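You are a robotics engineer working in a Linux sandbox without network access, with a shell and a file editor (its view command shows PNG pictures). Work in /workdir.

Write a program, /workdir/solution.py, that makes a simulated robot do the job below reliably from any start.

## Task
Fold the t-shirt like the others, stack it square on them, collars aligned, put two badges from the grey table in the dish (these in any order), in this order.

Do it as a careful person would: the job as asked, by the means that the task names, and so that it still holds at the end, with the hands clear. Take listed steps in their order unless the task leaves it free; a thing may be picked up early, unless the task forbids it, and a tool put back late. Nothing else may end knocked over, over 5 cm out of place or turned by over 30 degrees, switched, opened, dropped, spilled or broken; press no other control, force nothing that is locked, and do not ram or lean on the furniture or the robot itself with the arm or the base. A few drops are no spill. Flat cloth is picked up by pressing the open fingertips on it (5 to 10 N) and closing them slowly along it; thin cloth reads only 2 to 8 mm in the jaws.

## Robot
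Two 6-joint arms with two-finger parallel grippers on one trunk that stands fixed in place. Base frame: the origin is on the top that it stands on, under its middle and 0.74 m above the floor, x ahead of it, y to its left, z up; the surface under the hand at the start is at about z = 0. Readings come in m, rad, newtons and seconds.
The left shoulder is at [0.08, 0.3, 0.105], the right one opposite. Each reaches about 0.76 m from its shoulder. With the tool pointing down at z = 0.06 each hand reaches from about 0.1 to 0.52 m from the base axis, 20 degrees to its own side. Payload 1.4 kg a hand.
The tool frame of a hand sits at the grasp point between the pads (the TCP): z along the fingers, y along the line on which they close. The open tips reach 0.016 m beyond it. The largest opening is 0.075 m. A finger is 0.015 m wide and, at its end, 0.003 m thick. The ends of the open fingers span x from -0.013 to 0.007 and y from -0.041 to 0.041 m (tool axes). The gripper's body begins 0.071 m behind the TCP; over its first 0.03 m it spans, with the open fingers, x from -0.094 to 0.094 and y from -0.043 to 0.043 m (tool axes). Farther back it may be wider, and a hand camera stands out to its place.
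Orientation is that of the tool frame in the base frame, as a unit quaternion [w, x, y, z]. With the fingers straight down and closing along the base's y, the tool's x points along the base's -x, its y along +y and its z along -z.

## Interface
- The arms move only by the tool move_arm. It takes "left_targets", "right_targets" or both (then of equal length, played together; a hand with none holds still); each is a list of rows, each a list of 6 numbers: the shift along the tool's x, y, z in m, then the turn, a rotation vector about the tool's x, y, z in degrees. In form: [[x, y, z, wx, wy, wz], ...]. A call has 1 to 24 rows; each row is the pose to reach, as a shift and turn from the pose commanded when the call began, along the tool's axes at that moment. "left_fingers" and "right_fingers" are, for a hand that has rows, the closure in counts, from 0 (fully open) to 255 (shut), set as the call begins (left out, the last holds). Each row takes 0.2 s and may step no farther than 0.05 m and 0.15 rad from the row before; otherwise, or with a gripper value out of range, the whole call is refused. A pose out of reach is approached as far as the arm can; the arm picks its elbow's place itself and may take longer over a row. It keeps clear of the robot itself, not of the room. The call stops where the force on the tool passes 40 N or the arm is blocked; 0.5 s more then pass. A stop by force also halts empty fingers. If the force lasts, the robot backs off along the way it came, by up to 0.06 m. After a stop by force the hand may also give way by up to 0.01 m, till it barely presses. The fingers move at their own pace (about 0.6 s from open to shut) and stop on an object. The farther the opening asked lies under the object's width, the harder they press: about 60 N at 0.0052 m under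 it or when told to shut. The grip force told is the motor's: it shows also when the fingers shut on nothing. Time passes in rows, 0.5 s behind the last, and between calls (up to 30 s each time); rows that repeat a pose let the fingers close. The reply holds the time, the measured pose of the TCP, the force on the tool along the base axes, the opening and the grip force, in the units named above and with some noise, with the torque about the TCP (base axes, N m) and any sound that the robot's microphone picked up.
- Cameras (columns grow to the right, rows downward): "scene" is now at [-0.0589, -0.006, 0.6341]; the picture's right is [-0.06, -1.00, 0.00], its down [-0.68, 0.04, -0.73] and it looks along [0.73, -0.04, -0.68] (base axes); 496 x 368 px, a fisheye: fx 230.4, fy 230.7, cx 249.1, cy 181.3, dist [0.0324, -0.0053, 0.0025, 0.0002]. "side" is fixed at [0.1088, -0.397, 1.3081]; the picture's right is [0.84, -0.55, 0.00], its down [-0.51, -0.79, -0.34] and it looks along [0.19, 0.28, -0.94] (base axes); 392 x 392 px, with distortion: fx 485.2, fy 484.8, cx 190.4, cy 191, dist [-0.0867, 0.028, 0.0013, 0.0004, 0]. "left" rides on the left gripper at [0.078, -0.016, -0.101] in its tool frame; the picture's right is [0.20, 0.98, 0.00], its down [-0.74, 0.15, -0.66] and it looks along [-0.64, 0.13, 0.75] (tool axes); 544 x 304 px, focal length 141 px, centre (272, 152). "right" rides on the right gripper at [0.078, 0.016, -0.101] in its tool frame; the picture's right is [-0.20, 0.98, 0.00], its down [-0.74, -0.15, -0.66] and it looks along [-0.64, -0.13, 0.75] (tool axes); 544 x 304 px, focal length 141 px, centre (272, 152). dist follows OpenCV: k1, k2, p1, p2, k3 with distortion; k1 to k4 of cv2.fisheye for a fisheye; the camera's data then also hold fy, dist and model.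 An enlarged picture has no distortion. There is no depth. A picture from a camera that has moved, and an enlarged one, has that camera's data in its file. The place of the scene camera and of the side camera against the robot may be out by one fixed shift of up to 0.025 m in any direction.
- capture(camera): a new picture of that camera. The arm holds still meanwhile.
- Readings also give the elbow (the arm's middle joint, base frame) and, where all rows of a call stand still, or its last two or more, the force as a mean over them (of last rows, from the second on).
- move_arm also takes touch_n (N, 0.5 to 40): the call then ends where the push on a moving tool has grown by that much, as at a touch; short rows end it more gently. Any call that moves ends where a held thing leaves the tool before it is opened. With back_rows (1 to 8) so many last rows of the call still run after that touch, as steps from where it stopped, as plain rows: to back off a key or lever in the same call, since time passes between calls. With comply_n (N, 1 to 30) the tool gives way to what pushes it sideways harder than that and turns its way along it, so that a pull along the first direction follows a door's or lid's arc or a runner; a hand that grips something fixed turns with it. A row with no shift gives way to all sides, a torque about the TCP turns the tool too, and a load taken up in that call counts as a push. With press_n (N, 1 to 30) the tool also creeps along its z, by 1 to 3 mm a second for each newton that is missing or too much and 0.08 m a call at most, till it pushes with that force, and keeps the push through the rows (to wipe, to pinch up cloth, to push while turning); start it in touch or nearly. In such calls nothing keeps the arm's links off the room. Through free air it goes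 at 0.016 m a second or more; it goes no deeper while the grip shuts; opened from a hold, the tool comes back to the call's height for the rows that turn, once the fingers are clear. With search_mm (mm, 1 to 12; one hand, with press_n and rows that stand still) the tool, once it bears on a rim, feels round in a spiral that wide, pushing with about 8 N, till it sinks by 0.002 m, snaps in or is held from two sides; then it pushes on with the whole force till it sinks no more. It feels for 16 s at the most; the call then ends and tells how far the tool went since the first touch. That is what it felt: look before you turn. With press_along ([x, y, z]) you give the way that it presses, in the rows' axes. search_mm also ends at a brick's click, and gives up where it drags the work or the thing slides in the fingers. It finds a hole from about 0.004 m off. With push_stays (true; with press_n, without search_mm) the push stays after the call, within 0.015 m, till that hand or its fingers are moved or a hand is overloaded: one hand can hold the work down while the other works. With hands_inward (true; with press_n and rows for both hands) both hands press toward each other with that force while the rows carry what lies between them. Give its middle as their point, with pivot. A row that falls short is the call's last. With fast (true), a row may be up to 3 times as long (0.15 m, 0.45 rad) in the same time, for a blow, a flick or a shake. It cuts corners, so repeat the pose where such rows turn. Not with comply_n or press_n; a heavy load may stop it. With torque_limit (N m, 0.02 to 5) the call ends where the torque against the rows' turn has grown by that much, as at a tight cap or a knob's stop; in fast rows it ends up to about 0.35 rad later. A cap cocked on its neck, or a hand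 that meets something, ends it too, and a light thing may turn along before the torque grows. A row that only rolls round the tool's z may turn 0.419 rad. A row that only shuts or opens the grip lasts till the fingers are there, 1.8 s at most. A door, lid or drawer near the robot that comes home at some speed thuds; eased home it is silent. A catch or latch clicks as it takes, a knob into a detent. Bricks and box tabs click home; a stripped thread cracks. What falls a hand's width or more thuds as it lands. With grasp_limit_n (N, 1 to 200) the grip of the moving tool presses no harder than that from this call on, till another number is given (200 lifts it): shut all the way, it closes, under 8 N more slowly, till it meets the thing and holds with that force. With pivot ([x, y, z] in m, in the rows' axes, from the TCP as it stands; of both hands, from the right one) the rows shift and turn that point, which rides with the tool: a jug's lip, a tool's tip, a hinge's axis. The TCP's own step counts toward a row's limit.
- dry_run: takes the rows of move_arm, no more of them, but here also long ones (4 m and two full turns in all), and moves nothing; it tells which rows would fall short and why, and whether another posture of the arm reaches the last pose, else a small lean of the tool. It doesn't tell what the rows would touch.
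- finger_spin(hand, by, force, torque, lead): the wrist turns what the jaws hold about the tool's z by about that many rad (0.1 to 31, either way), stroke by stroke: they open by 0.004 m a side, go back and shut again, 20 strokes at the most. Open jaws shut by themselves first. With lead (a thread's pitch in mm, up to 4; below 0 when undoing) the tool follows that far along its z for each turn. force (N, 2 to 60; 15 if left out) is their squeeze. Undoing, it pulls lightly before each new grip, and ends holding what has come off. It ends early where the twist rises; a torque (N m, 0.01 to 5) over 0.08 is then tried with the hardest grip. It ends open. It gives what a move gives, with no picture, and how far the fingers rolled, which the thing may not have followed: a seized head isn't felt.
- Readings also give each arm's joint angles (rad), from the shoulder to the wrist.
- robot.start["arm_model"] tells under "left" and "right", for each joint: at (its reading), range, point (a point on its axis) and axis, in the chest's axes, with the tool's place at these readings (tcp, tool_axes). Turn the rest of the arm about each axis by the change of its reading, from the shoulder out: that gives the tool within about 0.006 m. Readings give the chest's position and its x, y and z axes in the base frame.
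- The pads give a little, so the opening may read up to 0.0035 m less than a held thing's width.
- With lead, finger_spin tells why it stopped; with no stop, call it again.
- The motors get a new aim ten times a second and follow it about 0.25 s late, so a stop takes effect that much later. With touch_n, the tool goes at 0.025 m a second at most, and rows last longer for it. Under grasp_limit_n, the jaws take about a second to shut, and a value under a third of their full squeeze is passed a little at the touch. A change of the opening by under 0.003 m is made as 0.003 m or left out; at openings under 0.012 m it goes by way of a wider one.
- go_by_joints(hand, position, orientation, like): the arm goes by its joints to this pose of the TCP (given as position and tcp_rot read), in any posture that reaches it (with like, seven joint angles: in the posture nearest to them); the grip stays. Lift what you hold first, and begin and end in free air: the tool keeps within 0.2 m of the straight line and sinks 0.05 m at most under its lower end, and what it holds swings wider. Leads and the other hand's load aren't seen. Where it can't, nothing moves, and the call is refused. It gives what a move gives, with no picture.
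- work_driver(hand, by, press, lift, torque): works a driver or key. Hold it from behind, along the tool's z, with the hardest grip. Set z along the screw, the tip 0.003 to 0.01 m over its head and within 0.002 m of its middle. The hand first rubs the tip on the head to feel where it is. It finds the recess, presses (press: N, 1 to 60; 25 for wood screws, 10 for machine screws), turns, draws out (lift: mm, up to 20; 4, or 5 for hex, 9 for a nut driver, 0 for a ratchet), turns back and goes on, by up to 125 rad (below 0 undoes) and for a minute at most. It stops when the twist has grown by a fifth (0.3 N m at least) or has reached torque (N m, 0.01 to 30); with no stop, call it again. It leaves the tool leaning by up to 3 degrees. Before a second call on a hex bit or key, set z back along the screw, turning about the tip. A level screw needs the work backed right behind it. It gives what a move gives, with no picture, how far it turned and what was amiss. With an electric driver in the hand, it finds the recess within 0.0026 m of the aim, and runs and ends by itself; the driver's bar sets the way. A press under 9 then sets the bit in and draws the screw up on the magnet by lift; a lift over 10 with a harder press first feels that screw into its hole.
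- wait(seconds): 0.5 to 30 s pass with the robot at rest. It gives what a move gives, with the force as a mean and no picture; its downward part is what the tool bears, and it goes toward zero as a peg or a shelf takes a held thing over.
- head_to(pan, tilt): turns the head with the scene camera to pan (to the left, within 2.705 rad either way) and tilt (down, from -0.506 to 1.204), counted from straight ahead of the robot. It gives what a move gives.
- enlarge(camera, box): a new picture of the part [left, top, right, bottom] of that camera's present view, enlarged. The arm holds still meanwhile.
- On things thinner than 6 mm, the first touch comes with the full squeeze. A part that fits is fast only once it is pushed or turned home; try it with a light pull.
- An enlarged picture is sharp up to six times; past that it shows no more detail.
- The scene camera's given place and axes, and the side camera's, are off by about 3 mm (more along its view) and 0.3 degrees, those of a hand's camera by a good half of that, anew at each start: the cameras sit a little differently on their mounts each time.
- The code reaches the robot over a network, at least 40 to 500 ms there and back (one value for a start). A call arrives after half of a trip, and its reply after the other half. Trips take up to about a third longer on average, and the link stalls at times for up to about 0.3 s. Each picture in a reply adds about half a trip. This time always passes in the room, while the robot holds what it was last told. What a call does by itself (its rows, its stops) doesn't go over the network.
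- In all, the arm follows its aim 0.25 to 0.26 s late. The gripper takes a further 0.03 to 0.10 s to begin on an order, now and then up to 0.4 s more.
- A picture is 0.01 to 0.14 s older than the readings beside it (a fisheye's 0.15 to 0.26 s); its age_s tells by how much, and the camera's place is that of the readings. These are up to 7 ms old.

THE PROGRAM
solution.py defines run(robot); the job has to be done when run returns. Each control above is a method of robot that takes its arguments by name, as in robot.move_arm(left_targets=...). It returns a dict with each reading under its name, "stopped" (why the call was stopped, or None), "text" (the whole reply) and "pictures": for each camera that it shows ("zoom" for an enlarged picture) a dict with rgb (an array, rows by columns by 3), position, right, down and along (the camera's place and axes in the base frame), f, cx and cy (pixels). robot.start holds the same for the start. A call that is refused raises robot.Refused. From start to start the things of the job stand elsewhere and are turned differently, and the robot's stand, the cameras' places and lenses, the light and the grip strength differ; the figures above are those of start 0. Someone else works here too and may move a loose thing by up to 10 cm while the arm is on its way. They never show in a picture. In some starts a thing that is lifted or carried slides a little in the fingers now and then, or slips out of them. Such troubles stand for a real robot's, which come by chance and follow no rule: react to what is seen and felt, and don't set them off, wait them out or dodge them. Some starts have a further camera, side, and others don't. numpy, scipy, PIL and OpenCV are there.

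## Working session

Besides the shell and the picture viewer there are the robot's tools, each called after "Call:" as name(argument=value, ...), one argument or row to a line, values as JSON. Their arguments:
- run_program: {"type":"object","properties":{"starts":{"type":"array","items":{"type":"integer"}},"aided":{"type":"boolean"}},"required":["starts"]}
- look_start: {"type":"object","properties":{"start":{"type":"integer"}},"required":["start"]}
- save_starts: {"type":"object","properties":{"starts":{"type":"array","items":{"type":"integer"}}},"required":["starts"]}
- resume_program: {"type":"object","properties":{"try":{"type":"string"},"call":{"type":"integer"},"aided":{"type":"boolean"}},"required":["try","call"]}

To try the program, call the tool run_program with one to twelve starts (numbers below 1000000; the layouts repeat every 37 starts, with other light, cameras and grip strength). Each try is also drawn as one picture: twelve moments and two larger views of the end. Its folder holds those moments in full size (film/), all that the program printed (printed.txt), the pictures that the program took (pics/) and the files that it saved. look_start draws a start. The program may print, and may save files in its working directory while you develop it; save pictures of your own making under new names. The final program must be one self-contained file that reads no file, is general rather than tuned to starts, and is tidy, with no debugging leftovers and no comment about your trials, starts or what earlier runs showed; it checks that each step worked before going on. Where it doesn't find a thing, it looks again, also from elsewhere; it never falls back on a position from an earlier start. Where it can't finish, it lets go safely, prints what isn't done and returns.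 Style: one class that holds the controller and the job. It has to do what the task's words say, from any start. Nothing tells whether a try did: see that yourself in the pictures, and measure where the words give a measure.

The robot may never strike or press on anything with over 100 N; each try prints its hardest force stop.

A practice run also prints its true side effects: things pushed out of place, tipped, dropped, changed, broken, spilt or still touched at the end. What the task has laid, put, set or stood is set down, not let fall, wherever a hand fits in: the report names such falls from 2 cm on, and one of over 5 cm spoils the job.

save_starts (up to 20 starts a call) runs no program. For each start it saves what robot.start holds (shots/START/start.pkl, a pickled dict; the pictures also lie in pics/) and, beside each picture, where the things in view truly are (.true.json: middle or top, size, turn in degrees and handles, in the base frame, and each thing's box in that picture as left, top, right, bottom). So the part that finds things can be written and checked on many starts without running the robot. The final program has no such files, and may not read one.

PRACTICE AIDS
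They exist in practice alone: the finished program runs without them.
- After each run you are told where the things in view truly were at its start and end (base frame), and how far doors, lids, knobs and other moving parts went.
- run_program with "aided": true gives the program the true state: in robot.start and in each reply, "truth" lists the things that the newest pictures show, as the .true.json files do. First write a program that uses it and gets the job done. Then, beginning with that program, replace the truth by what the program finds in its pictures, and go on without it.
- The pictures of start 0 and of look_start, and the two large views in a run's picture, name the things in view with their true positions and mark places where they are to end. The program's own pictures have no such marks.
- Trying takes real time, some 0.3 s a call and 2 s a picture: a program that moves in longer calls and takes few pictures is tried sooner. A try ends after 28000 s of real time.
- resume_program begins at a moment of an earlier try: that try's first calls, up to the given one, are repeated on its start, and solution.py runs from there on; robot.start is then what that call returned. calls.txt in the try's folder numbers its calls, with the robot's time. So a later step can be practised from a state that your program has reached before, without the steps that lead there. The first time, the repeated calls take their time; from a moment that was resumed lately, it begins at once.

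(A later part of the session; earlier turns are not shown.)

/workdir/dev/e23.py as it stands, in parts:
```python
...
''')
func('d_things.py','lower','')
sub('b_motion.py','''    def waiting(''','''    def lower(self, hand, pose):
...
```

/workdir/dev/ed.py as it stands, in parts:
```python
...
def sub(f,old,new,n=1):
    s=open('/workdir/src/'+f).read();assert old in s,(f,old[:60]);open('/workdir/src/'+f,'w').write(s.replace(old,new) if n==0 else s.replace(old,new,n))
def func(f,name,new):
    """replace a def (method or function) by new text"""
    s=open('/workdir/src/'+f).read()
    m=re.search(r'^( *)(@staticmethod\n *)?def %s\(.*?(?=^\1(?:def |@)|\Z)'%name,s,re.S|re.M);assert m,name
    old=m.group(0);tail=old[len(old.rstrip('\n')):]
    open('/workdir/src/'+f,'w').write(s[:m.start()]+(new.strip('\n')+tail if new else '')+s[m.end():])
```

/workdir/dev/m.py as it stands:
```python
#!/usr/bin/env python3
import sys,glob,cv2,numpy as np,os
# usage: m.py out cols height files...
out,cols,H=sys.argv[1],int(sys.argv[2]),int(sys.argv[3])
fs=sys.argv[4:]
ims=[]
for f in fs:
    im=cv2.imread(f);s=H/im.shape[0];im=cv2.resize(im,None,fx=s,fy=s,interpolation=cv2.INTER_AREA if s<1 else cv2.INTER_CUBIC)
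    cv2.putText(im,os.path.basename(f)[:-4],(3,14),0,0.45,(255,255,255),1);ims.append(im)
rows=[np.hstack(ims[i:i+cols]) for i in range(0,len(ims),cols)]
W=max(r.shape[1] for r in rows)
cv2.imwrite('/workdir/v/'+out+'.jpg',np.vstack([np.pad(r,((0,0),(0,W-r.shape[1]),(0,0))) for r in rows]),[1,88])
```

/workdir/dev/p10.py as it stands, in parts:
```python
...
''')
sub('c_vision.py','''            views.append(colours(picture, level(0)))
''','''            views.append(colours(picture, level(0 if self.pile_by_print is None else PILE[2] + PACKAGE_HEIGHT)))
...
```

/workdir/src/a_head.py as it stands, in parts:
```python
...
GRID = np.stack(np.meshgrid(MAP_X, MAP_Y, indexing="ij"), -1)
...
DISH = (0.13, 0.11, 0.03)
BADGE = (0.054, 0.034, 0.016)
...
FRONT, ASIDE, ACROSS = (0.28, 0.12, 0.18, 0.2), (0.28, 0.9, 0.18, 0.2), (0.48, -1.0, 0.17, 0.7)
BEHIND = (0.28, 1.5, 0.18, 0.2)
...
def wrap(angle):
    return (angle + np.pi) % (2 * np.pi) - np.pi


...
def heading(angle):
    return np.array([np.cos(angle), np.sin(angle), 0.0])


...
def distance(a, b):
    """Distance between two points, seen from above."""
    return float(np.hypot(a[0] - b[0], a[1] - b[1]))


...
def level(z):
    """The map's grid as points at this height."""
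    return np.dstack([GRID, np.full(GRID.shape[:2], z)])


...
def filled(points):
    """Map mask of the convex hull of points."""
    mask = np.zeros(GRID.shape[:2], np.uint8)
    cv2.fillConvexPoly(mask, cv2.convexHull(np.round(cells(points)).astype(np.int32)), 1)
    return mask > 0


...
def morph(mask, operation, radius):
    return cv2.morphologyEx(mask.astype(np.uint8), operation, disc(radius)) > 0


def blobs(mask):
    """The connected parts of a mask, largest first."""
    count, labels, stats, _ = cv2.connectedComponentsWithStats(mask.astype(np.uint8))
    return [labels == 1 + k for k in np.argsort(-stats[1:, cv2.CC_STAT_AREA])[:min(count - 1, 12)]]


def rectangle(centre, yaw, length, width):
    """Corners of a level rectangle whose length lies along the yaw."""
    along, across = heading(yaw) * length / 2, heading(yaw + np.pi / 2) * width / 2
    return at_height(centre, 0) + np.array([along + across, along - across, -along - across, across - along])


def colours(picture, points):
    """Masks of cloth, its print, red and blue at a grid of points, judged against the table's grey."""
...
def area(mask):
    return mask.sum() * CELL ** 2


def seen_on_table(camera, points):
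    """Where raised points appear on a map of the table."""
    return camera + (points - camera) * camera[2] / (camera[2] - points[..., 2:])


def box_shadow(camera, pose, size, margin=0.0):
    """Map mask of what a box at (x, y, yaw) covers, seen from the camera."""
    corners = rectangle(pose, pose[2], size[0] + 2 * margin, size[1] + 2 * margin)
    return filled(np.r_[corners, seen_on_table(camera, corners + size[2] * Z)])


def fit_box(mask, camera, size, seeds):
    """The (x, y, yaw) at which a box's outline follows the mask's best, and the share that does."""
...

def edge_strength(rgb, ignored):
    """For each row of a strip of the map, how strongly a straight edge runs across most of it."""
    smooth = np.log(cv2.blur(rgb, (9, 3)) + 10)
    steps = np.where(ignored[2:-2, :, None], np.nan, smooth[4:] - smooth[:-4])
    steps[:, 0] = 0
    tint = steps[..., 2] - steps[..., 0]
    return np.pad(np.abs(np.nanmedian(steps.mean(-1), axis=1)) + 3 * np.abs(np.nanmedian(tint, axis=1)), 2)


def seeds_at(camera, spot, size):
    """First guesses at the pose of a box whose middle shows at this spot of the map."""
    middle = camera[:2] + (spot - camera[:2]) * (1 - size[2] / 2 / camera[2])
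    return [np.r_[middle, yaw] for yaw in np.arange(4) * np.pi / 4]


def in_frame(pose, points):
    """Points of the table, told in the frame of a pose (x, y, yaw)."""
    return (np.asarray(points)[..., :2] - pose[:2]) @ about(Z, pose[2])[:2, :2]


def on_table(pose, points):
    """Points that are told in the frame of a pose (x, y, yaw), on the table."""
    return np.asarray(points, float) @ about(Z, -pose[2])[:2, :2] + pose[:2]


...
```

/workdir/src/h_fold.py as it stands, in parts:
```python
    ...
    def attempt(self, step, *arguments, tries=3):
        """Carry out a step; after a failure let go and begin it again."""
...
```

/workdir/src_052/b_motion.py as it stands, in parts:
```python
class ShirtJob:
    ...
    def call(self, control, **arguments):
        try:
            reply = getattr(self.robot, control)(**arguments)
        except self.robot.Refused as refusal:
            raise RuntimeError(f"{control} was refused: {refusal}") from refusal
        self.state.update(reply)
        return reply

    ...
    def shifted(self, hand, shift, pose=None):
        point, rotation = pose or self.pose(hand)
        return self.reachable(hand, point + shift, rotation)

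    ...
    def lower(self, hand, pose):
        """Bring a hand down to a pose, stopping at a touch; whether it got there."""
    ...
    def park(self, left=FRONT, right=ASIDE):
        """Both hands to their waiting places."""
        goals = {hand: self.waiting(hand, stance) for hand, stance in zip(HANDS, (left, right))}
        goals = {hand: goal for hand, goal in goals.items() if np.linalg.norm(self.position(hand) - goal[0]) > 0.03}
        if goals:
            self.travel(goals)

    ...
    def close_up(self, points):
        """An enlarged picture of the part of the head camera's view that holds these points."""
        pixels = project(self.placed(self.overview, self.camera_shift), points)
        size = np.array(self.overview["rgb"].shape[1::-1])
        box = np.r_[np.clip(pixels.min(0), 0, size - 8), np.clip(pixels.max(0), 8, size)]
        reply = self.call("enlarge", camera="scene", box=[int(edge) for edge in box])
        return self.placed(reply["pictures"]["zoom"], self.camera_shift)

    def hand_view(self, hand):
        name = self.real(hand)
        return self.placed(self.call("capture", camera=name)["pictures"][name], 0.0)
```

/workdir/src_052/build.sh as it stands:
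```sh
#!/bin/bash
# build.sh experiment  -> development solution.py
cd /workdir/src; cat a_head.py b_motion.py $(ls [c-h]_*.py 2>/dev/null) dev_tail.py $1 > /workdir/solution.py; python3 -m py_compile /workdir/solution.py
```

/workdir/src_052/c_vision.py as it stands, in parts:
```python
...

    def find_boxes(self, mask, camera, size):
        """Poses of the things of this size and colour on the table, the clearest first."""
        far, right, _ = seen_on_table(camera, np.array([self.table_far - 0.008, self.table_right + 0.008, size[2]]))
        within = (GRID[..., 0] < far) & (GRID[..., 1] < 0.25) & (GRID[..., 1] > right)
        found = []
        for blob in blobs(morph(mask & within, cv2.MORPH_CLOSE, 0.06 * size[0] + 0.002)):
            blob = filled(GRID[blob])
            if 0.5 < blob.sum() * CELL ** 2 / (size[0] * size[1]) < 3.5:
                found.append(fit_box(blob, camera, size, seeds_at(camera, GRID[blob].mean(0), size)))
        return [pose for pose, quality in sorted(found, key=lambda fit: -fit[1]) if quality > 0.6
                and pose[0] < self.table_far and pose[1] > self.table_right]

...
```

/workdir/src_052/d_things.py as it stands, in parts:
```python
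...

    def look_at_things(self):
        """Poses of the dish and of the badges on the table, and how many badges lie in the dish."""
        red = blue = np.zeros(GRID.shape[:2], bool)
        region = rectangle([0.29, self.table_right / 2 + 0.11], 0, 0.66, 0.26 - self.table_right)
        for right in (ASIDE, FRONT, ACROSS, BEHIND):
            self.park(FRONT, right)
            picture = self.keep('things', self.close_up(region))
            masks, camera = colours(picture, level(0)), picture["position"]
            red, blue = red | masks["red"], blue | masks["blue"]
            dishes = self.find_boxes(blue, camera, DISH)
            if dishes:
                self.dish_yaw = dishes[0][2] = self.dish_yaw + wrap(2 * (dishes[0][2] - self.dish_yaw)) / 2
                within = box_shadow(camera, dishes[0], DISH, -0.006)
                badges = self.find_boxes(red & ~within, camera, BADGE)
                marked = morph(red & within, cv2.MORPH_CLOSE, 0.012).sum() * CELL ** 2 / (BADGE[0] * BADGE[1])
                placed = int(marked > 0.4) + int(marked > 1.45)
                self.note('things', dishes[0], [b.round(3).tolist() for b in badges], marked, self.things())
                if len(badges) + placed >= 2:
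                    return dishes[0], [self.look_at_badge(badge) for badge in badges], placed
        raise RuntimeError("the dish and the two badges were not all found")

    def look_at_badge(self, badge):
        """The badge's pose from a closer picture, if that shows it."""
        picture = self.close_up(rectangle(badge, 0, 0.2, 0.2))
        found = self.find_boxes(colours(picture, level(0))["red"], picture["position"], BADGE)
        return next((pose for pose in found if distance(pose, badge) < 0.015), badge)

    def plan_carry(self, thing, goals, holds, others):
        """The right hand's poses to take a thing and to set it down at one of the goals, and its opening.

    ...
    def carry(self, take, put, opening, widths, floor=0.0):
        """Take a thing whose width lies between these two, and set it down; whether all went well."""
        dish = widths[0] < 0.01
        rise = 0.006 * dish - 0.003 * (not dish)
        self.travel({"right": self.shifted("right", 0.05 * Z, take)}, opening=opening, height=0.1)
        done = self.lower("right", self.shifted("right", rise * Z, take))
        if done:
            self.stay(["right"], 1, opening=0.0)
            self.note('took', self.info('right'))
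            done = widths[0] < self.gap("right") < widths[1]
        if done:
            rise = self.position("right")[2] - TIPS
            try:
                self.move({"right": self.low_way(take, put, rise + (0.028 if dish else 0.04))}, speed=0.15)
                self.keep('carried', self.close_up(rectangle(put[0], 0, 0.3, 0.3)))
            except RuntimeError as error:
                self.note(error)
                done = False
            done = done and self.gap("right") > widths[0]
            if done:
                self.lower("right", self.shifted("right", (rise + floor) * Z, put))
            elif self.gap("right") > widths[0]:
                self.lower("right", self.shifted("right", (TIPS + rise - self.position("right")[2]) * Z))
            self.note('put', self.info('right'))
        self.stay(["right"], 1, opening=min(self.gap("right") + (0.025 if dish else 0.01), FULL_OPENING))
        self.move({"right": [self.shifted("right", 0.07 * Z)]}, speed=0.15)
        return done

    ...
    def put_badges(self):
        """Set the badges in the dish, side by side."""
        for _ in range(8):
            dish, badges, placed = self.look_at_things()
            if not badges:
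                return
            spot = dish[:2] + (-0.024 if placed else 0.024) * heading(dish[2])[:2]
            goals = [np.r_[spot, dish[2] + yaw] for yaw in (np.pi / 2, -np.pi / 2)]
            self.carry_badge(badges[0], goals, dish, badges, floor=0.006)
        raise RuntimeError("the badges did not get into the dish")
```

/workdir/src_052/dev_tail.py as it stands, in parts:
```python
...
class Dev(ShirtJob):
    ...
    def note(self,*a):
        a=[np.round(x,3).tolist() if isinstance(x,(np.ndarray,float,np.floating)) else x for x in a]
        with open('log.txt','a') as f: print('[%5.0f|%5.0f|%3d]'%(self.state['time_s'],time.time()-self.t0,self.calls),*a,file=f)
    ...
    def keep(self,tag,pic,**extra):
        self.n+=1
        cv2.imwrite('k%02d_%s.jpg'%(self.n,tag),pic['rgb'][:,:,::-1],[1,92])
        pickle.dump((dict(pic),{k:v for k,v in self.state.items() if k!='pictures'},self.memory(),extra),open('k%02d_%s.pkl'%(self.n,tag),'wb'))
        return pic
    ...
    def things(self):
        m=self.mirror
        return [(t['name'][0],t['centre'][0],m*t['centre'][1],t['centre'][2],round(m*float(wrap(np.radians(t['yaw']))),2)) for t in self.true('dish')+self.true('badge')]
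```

```bash
cd /workdir/dev; cat > e4.py <<'E'
from ed import *
sub('a_head.py','''def edge_strength(''','''def fit_badge(points, camera):
    """The (x, y, yaw) of a badge that is as wide in all directions as these points; None if it does not show whole."""
    angles = np.arange(90) * np.pi / 90
    ways = np.c_[np.cos(angles), np.sin(angles)]
    low, high = np.percentile(points @ ways.T, [0, 100], axis=0)
    middle = (low + high) @ ways / len(ways)
    rise, turns = (middle - camera[:2]) * BADGE[2] / camera[2], angles[:, None] - angles
    excess = high - low - np.abs(ways @ rise) - BADGE[0] * np.abs(np.cos(turns)) - BADGE[1] * np.abs(np.sin(turns))
    return np.r_[middle - rise / 2, angles[np.argmin(excess.std(1))]] if -0.012 < excess.mean() < 0.006 else None


def edge_strength(''')
func('c_vision.py','find_boxes','''
    def on_top(self, camera, height):
        """Map mask of where things of this height may show on the right hand's part of the table."""
        far, right, _ = seen_on_table(camera, np.array([self.table_far - 0.008, self.table_right + 0.008, height]))
        return (GRID[..., 0] < far) & (GRID[..., 1] < 0.25) & (GRID[..., 1] > right)

    def find_dish(self, blue, camera):
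        """The dish's pose, or None."""
        shapes = [filled(GRID[blob]) for blob in blobs(morph(blue & self.on_top(camera, DISH[2]), cv2.MORPH_CLOSE, 0.01))]
        fits = [fit_box(shape, camera, DISH, seeds_at(camera, GRID[shape].mean(0), DISH))
                for shape in shapes if 0.5 < area(shape) / (DISH[0] * DISH[1]) < 3.5]
        pose, quality = max(fits, key=lambda fit: fit[1], default=(None, 0))
        return pose if quality > 0.6 and pose[0] < self.table_far and pose[1] > self.table_right else None
''')
func('d_things.py','look_at_things','''
    def look_at_things(self):
        """Poses of the dish and of the badges on the table, and the middle and number of the badges in the dish."""
        badges, blue, inside = [], *np.zeros((2, *GRID.shape[:2]), bool)
        region = rectangle([0.29, self.table_right / 2 + 0.11], 0, 0.66, 0.26 - self.table_right)
        for right in (ASIDE, FRONT, ACROSS, BEHIND):
            self.park(FRONT, right)
            picture = self.keep('things', self.close_up(region))
            masks, camera = colours(picture, level(0)), picture["position"]
            blue |= masks["blue"]
            dish = self.find_dish(blue, camera)
            if dish is None:
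                continue
            self.dish_yaw = dish[2] = self.dish_yaw + wrap(2 * (dish[2] - self.dish_yaw)) / 2
            within = box_shadow(camera, dish, DISH, -0.004)
            if np.any(masks["red"] & within):
                inside |= self.look_at_red(dish) & within
            for speck in blobs(morph(masks["red"] & self.on_top(camera, BADGE[2]) & ~within, cv2.MORPH_CLOSE, 0.012)):
                spot = GRID[speck].mean(0)
                if area(speck) > 0.0001 and all(distance(spot, badge) > 0.035 for badge in badges):
                    parts = blobs(self.look_at_red(spot) & ~within & morph(speck, cv2.MORPH_DILATE, 0.03))
                    badges += [pose for pose in (fit_badge(GRID[part], camera) for part in parts[:1]) if pose is not None]
            marked = area(inside) / (BADGE[0] * BADGE[1])
            placed = int(marked > 0.3) + int(marked > 1.45)
            self.note('things', dish, [b.round(3).tolist() for b in badges], marked, self.things())
            if len(badges) + placed >= 2:
                return dish, badges, GRID[inside].mean(0) if placed else None
        raise RuntimeError("the dish and the two badges were not all found")
''')
func('d_things.py','look_at_badge','''
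    def look_at_red(self, spot):
        """Map mask of the badges round a spot, from a close picture."""
        picture = self.keep('red', self.close_up(rectangle(spot, 0, 0.2, 0.2)))
        return ndimage.binary_fill_holes(morph(colours(picture, level(0))["red"], cv2.MORPH_CLOSE, 0.006))
''')
sub('d_things.py','and the middle and number of the badges in the dish','and where a badge shows in the dish, or None')
sub('d_things.py','''            dish, badges, placed = self.look_at_things()
            if not badges:
                return
            spot = dish[:2] + (-0.024 if placed else 0.024) * heading(dish[2])[:2]
''','''            dish, badges, taken = self.look_at_things()
            if not badges:
                return
            spot = on_table(dish, [-0.026 if taken is not None and in_frame(dish, taken)[0] > 0 else 0.026, 0])
''')
sub('d_things.py','''        done = self.lower("right", self.shifted("right", rise * Z, take))
''','''        self.keep('hover', self.hand_view("right"), take=take, put=put)
        done = self.lower("right", self.shifted("right", rise * Z, take))
''')
sub('d_things.py','''self.keep('carried', self.close_up(rectangle(put[0], 0, 0.3, 0.3)))''','''self.keep('carried', self.hand_view("right"), take=take, put=put)''')
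E
python3 e4.py; cd ../src; cat x3.py; cat > x7.py <<'E'
def run(robot):
    c=Dev(robot);c.attempt(c.survey)
    try: c.attempt(c.put_badges)
    except RuntimeError as e: c.note('failed',e)
    c.call('capture',camera='scene');c.note('done',c.things())
E
./build.sh x7.py
```

```text
def run(robot):
    c=Dev(robot)
    try:
        c.survey();c.clear_table();c.note('cleared');c.return_dish();c.note('returned');c.put_badges();c.note('done')
    except RuntimeError as e: c.note('failed',e)
```

Call:
run_program(
  starts=[4,12,25,27],
  aided=true,
)

```text
start 4: the program ran to its end; ended at 60 s after 53 calls; force stops 0; side effects: none; picture: runs/057_start4/film.png
truly, at the start (base frame, m): yellow t-shirt middle [0.37, 0.205, 0.022], its own corners (two of the hem, then the upper outer ends) [[0.417, 0.235, 0.003], [0.367, 0.199, 0.002], [0.329, 0.262, 0.001], [0.428, 0.097, 0.002]], the middle of its top edge [0.329, 0.164, 0.002], 22% lying open; badge middle [0.48, -0.273, 0.008], turned -92.0 degrees; badge dish top [0.318, -0.099, 0.004], turned -15.0 degrees; badge middle [0.515, -0.119, 0.008], turned -73.0 degrees; folded yellow t-shirt middle [0.366, 0.505, 0.052], turned 120.0 degrees; folded yellow t-shirt middle [0.364, 0.503, 0.031], turned 121.0 degrees; dish middle [0.318, -0.099, 0.015], turned -15.0 degrees; folded yellow t-shirt middle [0.366, 0.511, 0.01], turned 118.0 degrees
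truly, at the end (base frame, m): yellow t-shirt middle [0.37, 0.205, 0.022], its own corners (two of the hem, then the upper outer ends) [[0.417, 0.235, 0.003], [0.367, 0.199, 0.002], [0.329, 0.262, 0.001], [0.428, 0.097, 0.002]], the middle of its top edge [0.329, 0.164, 0.002], 22% lying open; badge middle [0.332, -0.097, 0.012], turned -112.0 degrees; badge dish top [0.318, -0.099, 0.004], turned -15.0 degrees; badge middle [0.292, -0.086, 0.012], turned -111.0 degrees; folded yellow t-shirt middle [0.366, 0.505, 0.052], turned 120.0 degrees; folded yellow t-shirt middle [0.364, 0.503, 0.031], turned 121.0 degrees; folded yellow t-shirt middle [0.366, 0.511, 0.01], turned 118.0 degrees

start 12: the program ran to its end; ended at 391 s after 318 calls; force stops 0; side effects: none; picture: runs/057_start12/film.png
truly, at the start (base frame, m): yellow t-shirt middle [0.301, -0.118, 0.022], its own corners (two of the hem, then the upper outer ends) [[0.356, -0.109, 0.003], [0.296, -0.122, 0.002], [0.286, -0.049, 0.001], [0.312, -0.24, 0.002]], the middle of its top edge [0.247, -0.139, 0.002], 22% lying open; badge middle [0.528, -0.241, 0.008], turned 14.0 degrees; badge dish top [0.079, -0.559, 0.004], turned 53.0 degrees; badge middle [0.442, -0.646, 0.008], turned 17.0 degrees; folded yellow t-shirt middle [0.309, 0.256, 0.052], turned 106.0 degrees; folded yellow t-shirt middle [0.304, 0.249, 0.031], turned 107.0 degrees; folded yellow t-shirt middle [0.307, 0.254, 0.01], turned 104.0 degrees; dish middle [0.079, -0.559, 0.015], turned 53.0 degrees
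truly, at the end (base frame, m): yellow t-shirt middle [0.301, -0.118, 0.022], its own corners (two of the hem, then the upper outer ends) [[0.356, -0.109, 0.003], [0.296, -0.122, 0.002], [0.286, -0.049, 0.001], [0.312, -0.24, 0.002]], the middle of its top edge [0.247, -0.139, 0.002], 22% lying open; badge middle [0.528, -0.241, 0.008], turned 14.0 degrees; badge dish top [0.079, -0.559, 0.004], turned 53.0 degrees; badge middle [0.446, -0.651, 0.008], turned 18.0 degrees; folded yellow t-shirt middle [0.309, 0.256, 0.052], turned 106.0 degrees; folded yellow t-shirt middle [0.304, 0.249, 0.031], turned 107.0 degrees; folded yellow t-shirt middle [0.307, 0.254, 0.01], turned 104.0 degrees; dish middle [0.079, -0.559, 0.015], turned 53.0 degrees
put_badges: the badges did not get into the dish
put_badges: the badges did not get into the dish
put_badges: the badges did not get into the dish

start 25: the program ran to its end; ended at 113 s after 78 calls; force stops 0; side effects: none; picture: runs/057_start25/film.png
truly, at the start (base frame, m): yellow t-shirt middle [0.214, -0.187, 0.022], its own corners (two of the hem, then the upper outer ends) [[0.158, -0.194, 0.003], [0.219, -0.183, 0.002], [0.226, -0.256, 0.001], [0.206, -0.064, 0.002]], the middle of its top edge [0.268, -0.168, 0.002], 22% lying open; badge middle [0.338, 0.254, 0.008], turned -133.0 degrees; badge dish top [0.53, 0.221, 0.004], turned 99.0 degrees; badge middle [0.114, 0.078, 0.008], turned 153.0 degrees; folded yellow t-shirt middle [0.274, -0.363, 0.052], turned -78.0 degrees; folded yellow t-shirt middle [0.279, -0.352, 0.031], turned -77.0 degrees; folded yellow t-shirt middle [0.276, -0.359, 0.01], turned -80.0 degrees; dish middle [0.53, 0.221, 0.015], turned 99.0 degrees
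truly, at the end (base frame, m): yellow t-shirt middle [0.214, -0.187, 0.022], its own corners (two of the hem, then the upper outer ends) [[0.158, -0.194, 0.003], [0.219, -0.183, 0.002], [0.226, -0.256, 0.001], [0.206, -0.064, 0.002]], the middle of its top edge [0.268, -0.168, 0.002], 22% lying open; badge middle [0.53, 0.197, 0.012], turned -175.0 degrees; badge dish top [0.53, 0.221, 0.004], turned 99.0 degrees; badge middle [0.513, 0.244, 0.012], turned -178.0 degrees; folded yellow t-shirt middle [0.274, -0.363, 0.052], turned -78.0 degrees; folded yellow t-shirt middle [0.279, -0.352, 0.031], turned -77.0 degrees; folded yellow t-shirt middle [0.276, -0.359, 0.01], turned -80.0 degrees

start 27: the program ran to its end; ended at 117 s after 91 calls; force stops 0; side effects: none; picture: runs/057_start27/film.png
truly, at the start (base frame, m): yellow t-shirt middle [0.38, -0.082, 0.022], its own corners (two of the hem, then the upper outer ends) [[0.435, -0.073, 0.003], [0.375, -0.086, 0.002], [0.366, -0.013, 0.001], [0.391, -0.204, 0.001]], the middle of its top edge [0.326, -0.103, 0.002], 22% lying open; badge middle [0.471, -0.35, 0.008], turned 2.0 degrees; badge dish top [0.086, -0.507, 0.004], turned -146.0 degrees; badge middle [0.49, -0.513, 0.008], turned 94.0 degrees; dish middle [0.086, -0.507, 0.015], turned -146.0 degrees; folded yellow t-shirt middle [0.277, 0.16, 0.052], turned 122.0 degrees; folded yellow t-shirt middle [0.276, 0.157, 0.031], turned 124.0 degrees; folded yellow t-shirt middle [0.277, 0.165, 0.01], turned 121.0 degrees
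truly, at the end (base frame, m): yellow t-shirt middle [0.38, -0.082, 0.022], its own corners (two of the hem, then the upper outer ends) [[0.435, -0.073, 0.003], [0.375, -0.086, 0.002], [0.366, -0.013, 0.001], [0.391, -0.204, 0.001]], the middle of its top edge [0.326, -0.103, 0.002], 22% lying open; badge middle [0.135, -0.503, 0.018], turned -60.0 degrees; badge dish top [0.086, -0.507, 0.004], turned -146.0 degrees; badge middle [0.087, -0.494, 0.012], turned 123.0 degrees; folded yellow t-shirt middle [0.277, 0.16, 0.052], turned 122.0 degrees; folded yellow t-shirt middle [0.276, 0.157, 0.031], turned 124.0 degrees; folded yellow t-shirt middle [0.277, 0.165, 0.01], turned 121.0 degrees
```

```bash
cd /workdir; for d in runs/057_*; do echo $d; tail -n +3 $d/log.txt | cut -c1-230 | cut -d']' -f2-; done; cd dev; python3 m.py a 4 480 ../runs/057_*/k*_{hover,carried}.jpg
```

```text
runs/057_start12
 things [0.078, -0.557, 0.912] [[0.443, -0.646, 0.279], [0.528, -0.242, 0.314]] 0.0 [('d', 0.079, -0.559, 0.015, 0.93), ('b', 0.528, -0.241, 0.008, 0.24), ('b', 0.442, -0.646, 0.008, 0.3)]
 stop r p[0.443, -0.645, 0.036] f[-5.5, 7.3, -1.7] gap0.0749
 touched r p[0.443, -0.645, 0.036] f[-5.5, 7.3, -1.7] gap0.0749
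 stop r p[0.442, -0.645, 0.036] f[-6.0, 5.3, -0.4] gap0.0749
 touched r p[0.442, -0.645, 0.036] f[-6.0, 5.3, -0.4] gap0.0749
 things [0.078, -0.558, 0.985] [[0.442, -0.646, 0.314], [0.528, -0.242, 0.314]] 0.0 [('d', 0.079, -0.559, 0.015, 0.93), ('b', 0.528, -0.241, 0.008, 0.24), ('b', 0.442, -0.646, 0.008, 0.3)]
 stop r p[0.442, -0.644, 0.037] f[-4.5, 5.7, 0.0] gap0.0749
 touched r p[0.442, -0.644, 0.037] f[-4.5, 5.7, 0.0] gap0.0749
 stop r p[0.442, -0.644, 0.037] f[-2.4, 1.9, 1.7] gap0.0749
 touched r p[0.442, -0.644, 0.037] f[-2.4, 1.9, 1.7] gap0.0749
 things [0.078, -0.557, 0.92] [[0.442, -0.646, 0.314], [0.528, -0.242, 0.314]] 0.0 [('d', 0.079, -0.559, 0.015, 0.93), ('b', 0.528, -0.241, 0.008, 0.24), ('b', 0.442, -0.646, 0.008, 0.3)]
 stop r p[0.43, -0.648, 0.05] f[-4.7, 4.5, -0.3] gap0.0540
 touched r p[0.43, -0.648, 0.05] f[-4.7, 4.5, -0.3] gap0.0540
 stop r p[0.43, -0.647, 0.05] f[-5.4, 6.8, -0.4] gap0.0540
 touched r p[0.43, -0.647, 0.05] f[-5.4, 6.8, -0.4] gap0.0540
 things [0.079, -0.558, 0.964] [[0.446, -0.652, 0.279], [0.528, -0.242, 0.314]] 0.0 [('d', 0.079, -0.559, 0.015, 0.93), ('b', 0.528, -0.241, 0.008, 0.24), ('b', 0.446, -0.652, 0.008, 0.3)]
 stop r p[0.447, -0.652, 0.039] f[-6.1, 6.8, -0.3] gap0.0749
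 touched r p[0.447, -0.652, 0.039] f[-6.1, 6.8, -0.3] gap0.0749
 stop r p[0.447, -0.651, 0.039] f[-3.9, 5.2, 0.4] gap0.0749
 touched r p[0.447, -0.651, 0.039] f[-3.9, 5.2, 0.4] gap0.0749
 things [0.079, -0.558, 0.964] [[0.446, -0.653, 0.279], [0.528, -0.242, 0.314]] 0.0 [('d', 0.079, -0.559, 0.015, 0.93), ('b', 0.528, -0.241, 0.008, 0.24), ('b', 0.446, -0.652, 0.008, 0.3)]
 stop r p[0.447, -0.652, 0.039] f[0.0, -3.3, 4.2] gap0.0749
 touched r p[0.447, -0.652, 0.039] f[0.0, -3.3, 4.2] gap0.0749
 stop r p[0.448, -0.652, 0.039] f[-5.5, 5.9, 1.6] gap0.0749
 touched r p[0.448, -0.652, 0.039] f[-5.5, 5.9, 1.6] gap0.0749
 things [0.079, -0.557, 0.941] [[0.446, -0.652, 0.279], [0.528, -0.242, 0.314]] 0.0 [('d', 0.079, -0.559, 0.015, 0.93), ('b', 0.528, -0.241, 0.008, 0.24), ('b', 0.446, -0.652, 0.008, 0.3)]
 stop r p[0.447, -0.654, 0.039] f[-3.8, 6.0, -0.2] gap0.0749
 touched r p[0.447, -0.654, 0.039] f[-3.8, 6.0, -0.2] gap0.0749
 stop r p[0.447, -0.654, 0.039] f[-4.1, 5.4, -0.4] gap0.0749
 touched r p[0.447, -0.654, 0.039] f[-4.1, 5.4, -0.4] gap0.0749
 things [0.079, -0.558, 0.964] [[0.446, -0.653, 0.314], [0.528, -0.242, 0.314]] 0.0 [('d', 0.079, -0.559, 0.015, 0.93), ('b', 0.528, -0.241, 0.008, 0.24), ('b', 0.446, -0.652, 0.008, 0.3)]
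 stop r p[0.448, -0.652, 0.039] f[-5.7, 7.0, -0.4] gap0.0749
 touched r p[0.448, -0.652, 0.039] f[-5.7, 7.0, -0.4] gap0.0749
 stop r p[0.449, -0.651, 0.039] f[-3.4, 3.6, -0.2] gap0.0749
 touched r p[0.449, -0.651, 0.039] f[-3.4, 3.6, -0.2] gap0.0749
 things [0.078, -0.557, 0.911] [[0.446, -0.652, 0.279], [0.528, -0.242, 0.314]] 0.0 [('d', 0.079, -0.559, 0.015, 0.93), ('b', 0.528, -0.241, 0.008, 0.24), ('b', 0.446, -0.652, 0.008, 0.3)]
 stop r p[0.446, -0.65, 0.036] f[-6.0, 6.9, -0.7] gap0.0749
 touched r p[0.446, -0.65, 0.036] f[-6.0, 6.9, -0.7] gap0.0749
 stop r p[0.446, -0.65, 0.036] f[-6.0, 6.4, -1.5] gap0.0749
 touched r p[0.446, -0.65, 0.036] f[-6.0, 6.4, -1.5] gap0.0749
 FAIL put_badges the badges did not get into the dish
 things [0.079, -0.557, 0.966] [[0.446, -0.652, 0.279], [0.528, -0.242, 0.314]] 0.0 [('d', 0.079, -0.559, 0.015, 0.93), ('b', 0.528, -0.241, 0.008, 0.24), ('b', 0.446, -0.652, 0.008, 0.3)]
 stop r p[0.447, -0.65, 0.039] f[-4.4, 4.5, 0.6] gap0.0749
 touched r p[0.447, -0.65, 0.039] f[-4.4, 4.5, 0.6] gap0.0749
 stop r p[0.447, -0.651, 0.039] f[-3.6, 4.8, 0.3] gap0.0749
 touched r p[0.447, -0.651, 0.039] f[-3.6, 4.8, 0.3] gap0.0749
 things [0.078, -0.558, 0.977] [[0.446, -0.652, 0.279], [0.528, -0.242, 0.314]] 0.0 [('d', 0.079, -0.559, 0.015, 0.93), ('b', 0.528, -0.241, 0.008, 0.24), ('b', 0.446, -0.652, 0.008, 0.3)]
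 stop r p[0.446, -0.651, 0.039] f[-3.9, 6.3, -0.7] gap0.0749
 touched r p[0.446, -0.651, 0.039] f[-3.9, 6.3, -0.7] gap0.0749
 stop r p[0.446, -0.65, 0.039] f[-2.3, 3.3, 0.5] gap0.0749
 touched r p[0.446, -0.65, 0.039] f[-2.3, 3.3, 0.5] gap0.0749
 things [0.079, -0.558, 0.966] [[0.446, -0.652, 0.279], [0.528, -0.242, 0.314]] 0.0 [('d', 0.079, -0.559, 0.015, 0.93), ('b', 0.528, -0.241, 0.008, 0.24), ('b', 0.446, -0.652, 0.008, 0.3)]
 stop r p[0.448, -0.65, 0.039] f[-4.1, 5.6, -0.1] gap0.0749
 touched r p[0.448, -0.65, 0.039] f[-4.1, 5.6, -0.1] gap0.0749
 stop r p[0.449, -0.649, 0.039] f[-2.8, 2.8, 1.3] gap0.0749
 touched r p[0.449, -0.649, 0.039] f[-2.8, 2.8, 1.3] gap0.0749
 things [0.079, -0.558, 0.968] [[0.447, -0.652, 0.279], [0.528, -0.242, 0.314]] 0.0 [('d', 0.079, -0.559, 0.015, 0.93), ('b', 0.528, -0.241, 0.008, 0.24), ('b', 0.446, -0.652, 0.008, 0.3)]
 stop r p[0.448, -0.651, 0.039] f[-3.8, 5.7, 0.3] gap0.0749
 touched r p[0.448, -0.651, 0.039] f[-3.8, 5.7, 0.3] gap0.0749
 stop r p[0.448, -0.651, 0.039] f[-3.7, 5.9, -1.2] gap0.0749
 touched r p[0.448, -0.651, 0.039] f[-3.7, 5.9, -1.2] gap0.0749
 things [0.079, -0.557, 0.943] [[0.446, -0.652, 0.279], [0.528, -0.242, 0.314]] 0.0 [('d', 0.079, -0.559, 0.015, 0.93), ('b', 0.528, -0.241, 0.008, 0.24), ('b', 0.446, -0.652, 0.008, 0.3)]
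 stop r p[0.447, -0.652, 0.039] f[1.1, -2.5, 1.7] gap0.0749
 touched r p[0.447, -0.652, 0.039] f[1.1, -2.5, 1.7] gap0.0749
 stop r p[0.447, -0.651, 0.039] f[-1.7, 2.7, -0.5] gap0.0749
 touched r p[0.447, -0.651, 0.039] f[-1.7, 2.7, -0.5] gap0.0749
 things [0.077, -0.557, 0.907] [[0.446, -0.653, 0.279], [0.528, -0.242, 0.314]] 0.0 [('d', 0.079, -0.559, 0.015, 0.93), ('b', 0.528, -0.241, 0.008, 0.24), ('b', 0.446, -0.652, 0.008, 0.3)]
 stop r p[0.445, -0.65, 0.036] f[-6.4, 5.6, 0.0] gap0.0749
 touched r p[0.445, -0.65, 0.036] f[-6.4, 5.6, 0.0] gap0.0749
 stop r p[0.444, -0.65, 0.037] f[-4.9, 6.5, -0.3] gap0.0749
 touched r p[0.444, -0.65, 0.037] f[-4.9, 6.5, -0.3] gap0.0749
 things [0.079, -0.558, 0.969] [[0.446, -0.651, 0.314], [0.528, -0.242, 0.314]] 0.0 [('d', 0.079, -0.559, 0.015, 0.93), ('b', 0.528, -0.241, 0.008, 0.24), ('b', 0.446, -0.652, 0.008, 0.3)]
 stop r p[0.447, -0.651, 0.038] f[2.1, -5.5, 4.1] gap0.0749
 touched r p[0.447, -0.651, 0.038] f[2.1, -5.5, 4.1] gap0.0749
 stop r p[0.448, -0.65, 0.038] f[-3.6, 4.6, 0.2] gap0.0749
 touched r p[0.448, -0.65, 0.038] f[-3.6, 4.6, 0.2] gap0.0749
 things [0.079, -0.557, 0.946] [[0.446, -0.651, 0.314], [0.528, -0.242, 0.314]] 0.0 [('d', 0.079, -0.559, 0.015, 0.93), ('b', 0.528, -0.241, 0.008, 0.24), ('b', 0.446, -0.652, 0.008, 0.3)]
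 stop r p[0.446, -0.65, 0.039] f[-4.1, 5.5, -0.6] gap0.0749
 touched r p[0.446, -0.65, 0.039] f[-4.1, 5.5, -0.6] gap0.0749
 stop r p[0.446, -0.65, 0.039] f[-5.1, 5.8, 0.6] gap0.0749
 touched r p[0.446, -0.65, 0.039] f[-5.1, 5.8, 0.6] gap0.0749
 FAIL put_badges the badges did not get into the dish
 things [0.078, -0.558, 0.981] [[0.446, -0.652, 0.314], [0.528, -0.242, 0.314]] 0.0 [('d', 0.079, -0.559, 0.015, 0.93), ('b', 0.528, -0.241, 0.008, 0.24), ('b', 0.446, -0.652, 0.008, 0.3)]
 stop r p[0.445, -0.65, 0.038] f[-3.2, 5.8, 1.5] gap0.0749
 touched r p[0.445, -0.65, 0.038] f[-3.2, 5.8, 1.5] gap0.0749
 stop r p[0.447, -0.649, 0.038] f[-3.6, 4.6, 0.2] gap0.0749
 touched r p[0.447, -0.649, 0.038] f[-3.6, 4.6, 0.2] gap0.0749
 things [0.079, -0.558, 0.966] [[0.446, -0.651, 0.314], [0.528, -0.242, 0.314]] 0.0 [('d', 0.079, -0.559, 0.015, 0.93), ('b', 0.528, -0.241, 0.008, 0.24), ('b', 0.446, -0.651, 0.008, 0.31)]
 stop r p[0.446, -0.65, 0.038] f[-5.5, 6.9, 0.3] gap0.0749
 touched r p[0.446, -0.65, 0.038] f[-5.5, 6.9, 0.3] gap0.0749
 stop r p[0.446, -0.65, 0.039] f[-2.8, 2.2, 0.7] gap0.0749
 touched r p[0.446, -0.65, 0.039] f[-2.8, 2.2, 0.7] gap0.0749
 things [0.079, -0.557, 0.943] [[0.446, -0.651, 0.314], [0.528, -0.242, 0.314]] 0.0 [('d', 0.079, -0.559, 0.015, 0.93), ('b', 0.528, -0.241, 0.008, 0.24), ('b', 0.446, -0.651, 0.008, 0.31)]
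 stop r p[0.446, -0.652, 0.038] f[-3.9, 5.6, 0.1] gap0.0749
 touched r p[0.446, -0.652, 0.038] f[-3.9, 5.6, 0.1] gap0.0749
 stop r p[0.447, -0.651, 0.038] f[-5.1, 7.1, 0.3] gap0.0749
 touched r p[0.447, -0.651, 0.038] f[-5.1, 7.1, 0.3] gap0.0749
 things [0.079, -0.557, 0.945] [[0.446, -0.651, 0.314], [0.528, -0.242, 0.314]] 0.0 [('d', 0.079, -0.559, 0.015, 0.93), ('b', 0.528, -0.241, 0.008, 0.24), ('b', 0.446, -0.651, 0.008, 0.31)]
 stop r p[0.448, -0.65, 0.039] f[-4.6, 5.8, -0.8] gap0.0749
 touched r p[0.448, -0.65, 0.039] f[-4.6, 5.8, -0.8] gap0.0749
 stop r p[0.448, -0.65, 0.038] f[-4.1, 5.6, -0.8] gap0.0749
 touched r p[0.448, -0.65, 0.038] f[-4.1, 5.6, -0.8] gap0.0749
 things [0.079, -0.557, 0.943] [[0.446, -0.651, 0.314], [0.528, -0.242, 0.314]] 0.0 [('d', 0.079, -0.559, 0.015, 0.93), ('b', 0.528, -0.241, 0.008, 0.24), ('b', 0.446, -0.651, 0.008, 0.31)]
 stop r p[0.445, -0.65, 0.038] f[-3.4, 2.0, 1.8] gap0.0749
 touched r p[0.445, -0.65, 0.038] f[-3.4, 2.0, 1.8] gap0.0749
 stop r p[0.447, -0.649, 0.038] f[-3.9, 5.6, -0.4] gap0.0749
 touched r p[0.447, -0.649, 0.038] f[-3.9, 5.6, -0.4] gap0.0749
 things [0.079, -0.557, 0.942] [[0.446, -0.651, 0.314], [0.528, -0.242, 0.314]] 0.0 [('d', 0.079, -0.559, 0.015, 0.93), ('b', 0.528, -0.241, 0.008, 0.24), ('b', 0.446, -0.651, 0.008, 0.31)]
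 stop r p[0.447, -0.65, 0.039] f[-3.7, 4.9, -1.3] gap0.0749
 touched r p[0.447, -0.65, 0.039] f[-3.7, 4.9, -1.3] gap0.0749
 stop r p[0.447, -0.65, 0.038] f[-4.4, 4.3, 1.2] gap0.0749
 touched r p[0.447, -0.65, 0.038] f[-4.4, 4.3, 1.2] gap0.0749
 things [0.079, -0.558, 0.967] [[0.446, -0.651, 0.314], [0.528, -0.242, 0.314]] 0.0 [('d', 0.079, -0.559, 0.015, 0.93), ('b', 0.528, -0.241, 0.008, 0.24), ('b', 0.446, -0.651, 0.008, 0.31)]
 stop r p[0.447, -0.651, 0.039] f[-4.5, 5.4, -0.5] gap0.0749
 touched r p[0.447, -0.651, 0.039] f[-4.5, 5.4, -0.5] gap0.0749
 stop r p[0.447, -0.651, 0.039] f[-4.2, 6.4, 0.1] gap0.0749
 touched r p[0.447, -0.651, 0.039] f[-4.2, 6.4, 0.1] gap0.0749
 things [0.078, -0.558, 0.977] [[0.446, -0.651, 0.314], [0.528, -0.242, 0.314]] 0.0 [('d', 0.079, -0.559, 0.015, 0.93), ('b', 0.528, -0.241, 0.008, 0.24), ('b', 0.446, -0.651, 0.008, 0.31)]
 stop r p[0.447, -0.652, 0.038] f[-4.7, 7.2, 0.0] gap0.0749
 touched r p[0.447, -0.652, 0.038] f[-4.7, 7.2, 0.0] gap0.0749
 stop r p[0.447, -0.651, 0.038] f[-5.0, 5.1, -0.6] gap0.0749
 touched r p[0.447, -0.651, 0.038] f[-5.0, 5.1, -0.6] gap0.0749
 FAIL put_badges the badges did not get into the dish
 failed the badges did not get into the dish
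 done [('d', 0.079, -0.559, 0.015, 0.93), ('b', 0.528, -0.241, 0.008, 0.24), ('b', 0.446, -0.651, 0.008, 0.31)]
runs/057_start25
 things [0.527, -0.219, 1.43] [[0.339, -0.254, 2.269], [0.115, -0.078, 0.489]] 0.0 [('b', 0.338, -0.254, 0.008, 2.32), ('b', 0.114, -0.078, 0.008, -2.67)]
 took r p[0.339, -0.253, 0.019] f[-0.9, 0.5, 1.8] gap0.0330
 put r p[0.529, -0.194, 0.024] f[5.8, -1.0, 0.6] gap0.0330
 things [0.525, -0.219, 1.427] [[0.115, -0.078, 0.489]] 1.028 [('b', 0.53, -0.197, 0.012, 3.05), ('b', 0.114, -0.078, 0.008, -2.67)]
 took r p[0.115, -0.073, 0.022] f[-1.0, 1.8, 2.8] gap0.0332
 put r p[0.521, -0.244, 0.026] f[6.3, -1.1, 1.5] gap0.0332
 things [0.526, -0.219, 1.444] [[0.325, -0.465, 0.0]] 2.118 [('b', 0.53, -0.197, 0.012, 3.05), ('b', 0.513, -0.244, 0.012, 3.11)]
 took r p[0.326, -0.466, 0.022] f[2.1, 1.3, 1.0] gap0.0000
 things [0.526, -0.219, 1.419] [] 2.105 [('b', 0.53, -0.197, 0.012, 3.05), ('b', 0.513, -0.244, 0.012, 3.11)]
 done [('b', 0.53, -0.197, 0.012, 3.05), ('b', 0.513, -0.244, 0.012, 3.11)]
runs/057_start27
 things [0.085, -0.507, 0.64] [[0.474, -0.351, 0.105]] 0.0 [('d', 0.086, -0.507, 0.015, -2.55), ('b', 0.471, -0.35, 0.008, 0.03), ('b', 0.49, -0.513, 0.008, 1.64)]
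 things [0.086, -0.507, 0.575] [[0.474, -0.351, 0.105]] 0.0 [('b', 0.471, -0.35, 0.008, 0.03), ('b', 0.49, -0.513, 0.008, 1.64)]
 things [0.086, -0.507, 0.577] [[0.474, -0.351, 0.105], [0.492, -0.515, 1.571]] 0.0 [('d', 0.086, -0.507, 0.015, -2.55), ('b', 0.471, -0.35, 0.008, 0.03), ('b', 0.49, -0.513, 0.008, 1.64)]
 took r p[0.448, -0.35, 0.025] f[-4.9, 1.2, -1.0] gap0.0338
 stop r p[0.107, -0.492, 0.055] f[-0.7, 2.5, -0.5] gap0.0336
 touched r p[0.107, -0.492, 0.055] f[-0.7, 2.5, -0.5] gap0.0336
 stop r p[0.106, -0.492, 0.055] f[0.1, -0.6, 1.2] gap0.0336
 touched r p[0.106, -0.492, 0.055] f[0.1, -0.6, 1.2] gap0.0336
 put r p[0.106, -0.492, 0.055] f[0.1, -0.6, 1.2] gap0.0336
 things [0.086, -0.505, 0.604] [] 0.917 [('d', 0.086, -0.507, 0.015, -2.55), ('b', 0.128, -0.5, 0.012, -0.77), ('b', 0.49, -0.513, 0.008, 1.64)]
 things [0.086, -0.506, 0.577] [] 1.048 [('b', 0.128, -0.5, 0.012, -0.77), ('b', 0.49, -0.513, 0.008, 1.64)]
 things [0.086, -0.506, 0.577] [[0.492, -0.515, 1.571]] 1.048 [('d', 0.086, -0.507, 0.015, -2.55), ('b', 0.128, -0.5, 0.012, -0.77), ('b', 0.49, -0.513, 0.008, 1.64)]
 took r p[0.466, -0.504, 0.021] f[2.1, -1.1, 0.3] gap0.0000
 things [0.085, -0.521, 2.146] [] 0.743 [('d', 0.086, -0.507, 0.015, -2.55), ('b', 0.128, -0.5, 0.012, -0.77), ('b', 0.474, -0.532, 0.008, 2.48)]
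 things [0.085, -0.506, 0.594] [] 1.039 [('b', 0.128, -0.5, 0.012, -0.77), ('b', 0.474, -0.532, 0.008, 2.48)]
 things [0.085, -0.506, 0.594] [[0.476, -0.533, 2.513]] 1.039 [('d', 0.086, -0.507, 0.015, -2.55), ('b', 0.128, -0.5, 0.012, -0.77), ('b', 0.474, -0.532, 0.008, 2.48)]
 took r p[0.475, -0.534, 0.024] f[-3.2, 2.7, -0.3] gap0.0332
 stop r p[0.062, -0.52, 0.042] f[-0.4, -0.4, -1.0] gap0.0332
 touched r p[0.062, -0.52, 0.042] f[-0.4, -0.4, -1.0] gap0.0332
 put r p[0.064, -0.52, 0.031] f[0.0, -1.1, 1.2] gap0.0332
 things [0.086, -0.506, 0.616] [] 1.88 [('b', 0.135, -0.503, 0.018, -1.05), ('b', 0.087, -0.494, 0.012, 2.15)]
 done [('b', 0.135, -0.503, 0.018, -1.05), ('b', 0.087, -0.494, 0.012, 2.15)]
runs/057_start4
 things [0.316, -0.099, -0.268] [[0.479, -0.273, 1.501], [0.513, -0.12, 1.85]] 0.0 [('b', 0.48, -0.273, 0.008, -1.61), ('b', 0.515, -0.119, 0.008, -1.27)]
 took r p[0.48, -0.275, 0.02] f[1.3, 0.1, 2.9] gap0.0334
 put r p[0.34, -0.106, 0.03] f[-0.8, 0.1, 0.9] gap0.0334
 things [0.316, -0.099, -0.27] [[0.513, -0.12, 1.85]] 1.1 [('b', 0.332, -0.097, 0.012, -1.95), ('b', 0.515, -0.119, 0.008, -1.27)]
 took r p[0.515, -0.122, 0.023] f[-3.7, -0.5, 0.3] gap0.0536
 put r p[0.29, -0.093, 0.032] f[1.1, -0.8, 2.0] gap0.0536
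 things [0.316, -0.099, -0.269] [] 2.264 [('b', 0.332, -0.097, 0.012, -1.95), ('b', 0.292, -0.086, 0.012, -1.94)]
 done [('b', 0.332, -0.097, 0.012, -1.95), ('b', 0.292, -0.086, 0.012, -1.94)]
```

View /workdir/v/a.jpg

```text
read_image /workdir/v/a.jpg failed: ret.returncode=1, ret.stderr=b'convert: the picture is 3436x4800 pixels; each side may be at most 4096\n'
```

```bash
cd /workdir/dev; python3 m.py a 4 480 $(ls ../runs/057_start12/k*_hover.jpg | head -2) ../runs/057_start{4,27}/k*_{hover,carried}.jpg; python3 - <<'E'
import re,glob,numpy as np
R=[]
for d in sorted(glob.glob('/workdir/runs/052_start*')+glob.glob('/workdir/runs/047_start*')):
    L=open(d+'/log.txt').read().split('\n');E=[]
    for i,l in enumerate(L[:-1]):
        m=re.search(r'pair (\[.*?\]) (\[.*?\]) .* True',l)
        if m and 'pinch l' in L[i+1] and ' r p' in L[i+1]:
            P=[eval(x) for x in re.findall(r'p(\[.*?\])',L[i+1])]
            for h,p,b in zip(map(eval,m.groups()),P,([0.06,0.3],[0.06,-0.3])):
                v=np.array(h[:2])-b;r=np.linalg.norm(v);u=v/r;e=np.array(p[:2])-h[:2]
                if h[0]<0.48 or 1: E.append((r,e@u,e@[-u[1],u[0]]))
    if E: E=np.array(E);R+=list(E);print(d[-11:],len(E),np.abs(E[:,1]).max().round(3),np.abs(E[:,2]).max().round(3),end=' | ')
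R=np.array(R);print()
for lo,hi in((0,0.25),(0.25,0.35),(0.35,0.42),(0.42,0.48),(0.48,0.7)):
    s=R[(R[:,0]>lo)&(R[:,0]<=hi)];print(lo,len(s),np.percentile(s[:,1],[2,10,50,90,98]).round(3),np.percentile(s[:,2],[2,10,50,90,98]).round(3))
E
```

```text
/047_start0 8 0.004 0.004 | 047_start18 22 0.01 0.008 | /047_start2 16 0.004 0.006 | 047_start20 16 0.007 0.003 | 047_start21 24 0.006 0.004 | 047_start22 14 0.005 0.004 | 047_start26 20 0.009 0.008 | /047_start3 20 0.009 0.004 | 047_start34 16 0.004 0.008 | /047_start5 20 0.012 0.005 | /047_start6 6 0.006 0.004 | /047_start7 24 0.007 0.008 | /052_start1 22 0.006 0.005 | 052_start10 4 0.004 0.002 | 052_start11 4 0.005 0.003 | 052_start13 8 0.005 0.004 | 052_start14 6 0.007 0.005 | 052_start25 18 0.01 0.004 | 052_start27 4 0.025 0.003 | 052_start29 24 0.008 0.007 | /052_start4 6 0.006 0.002 | /052_start8 14 0.008 0.003 | /052_start9 16 0.008 0.003 | 
0 137 [-0.006 -0.004 -0.002  0.001  0.003] [-0.004 -0.003 -0.     0.002  0.004]
0.25 13 [-0.005 -0.005 -0.002  0.002  0.003] [-0.002 -0.002 -0.001  0.001  0.001]
0.35 61 [-0.006 -0.004 -0.002  0.003  0.005] [-0.003 -0.002  0.     0.003  0.005]
0.42 55 [-0.007 -0.005 -0.002  0.001  0.005] [-0.004 -0.002 -0.     0.003  0.004]
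0.48 66 [-0.007 -0.003  0.002  0.007  0.01 ] [-0.008 -0.005 -0.     0.002  0.004]
```

View /workdir/v/a.jpg

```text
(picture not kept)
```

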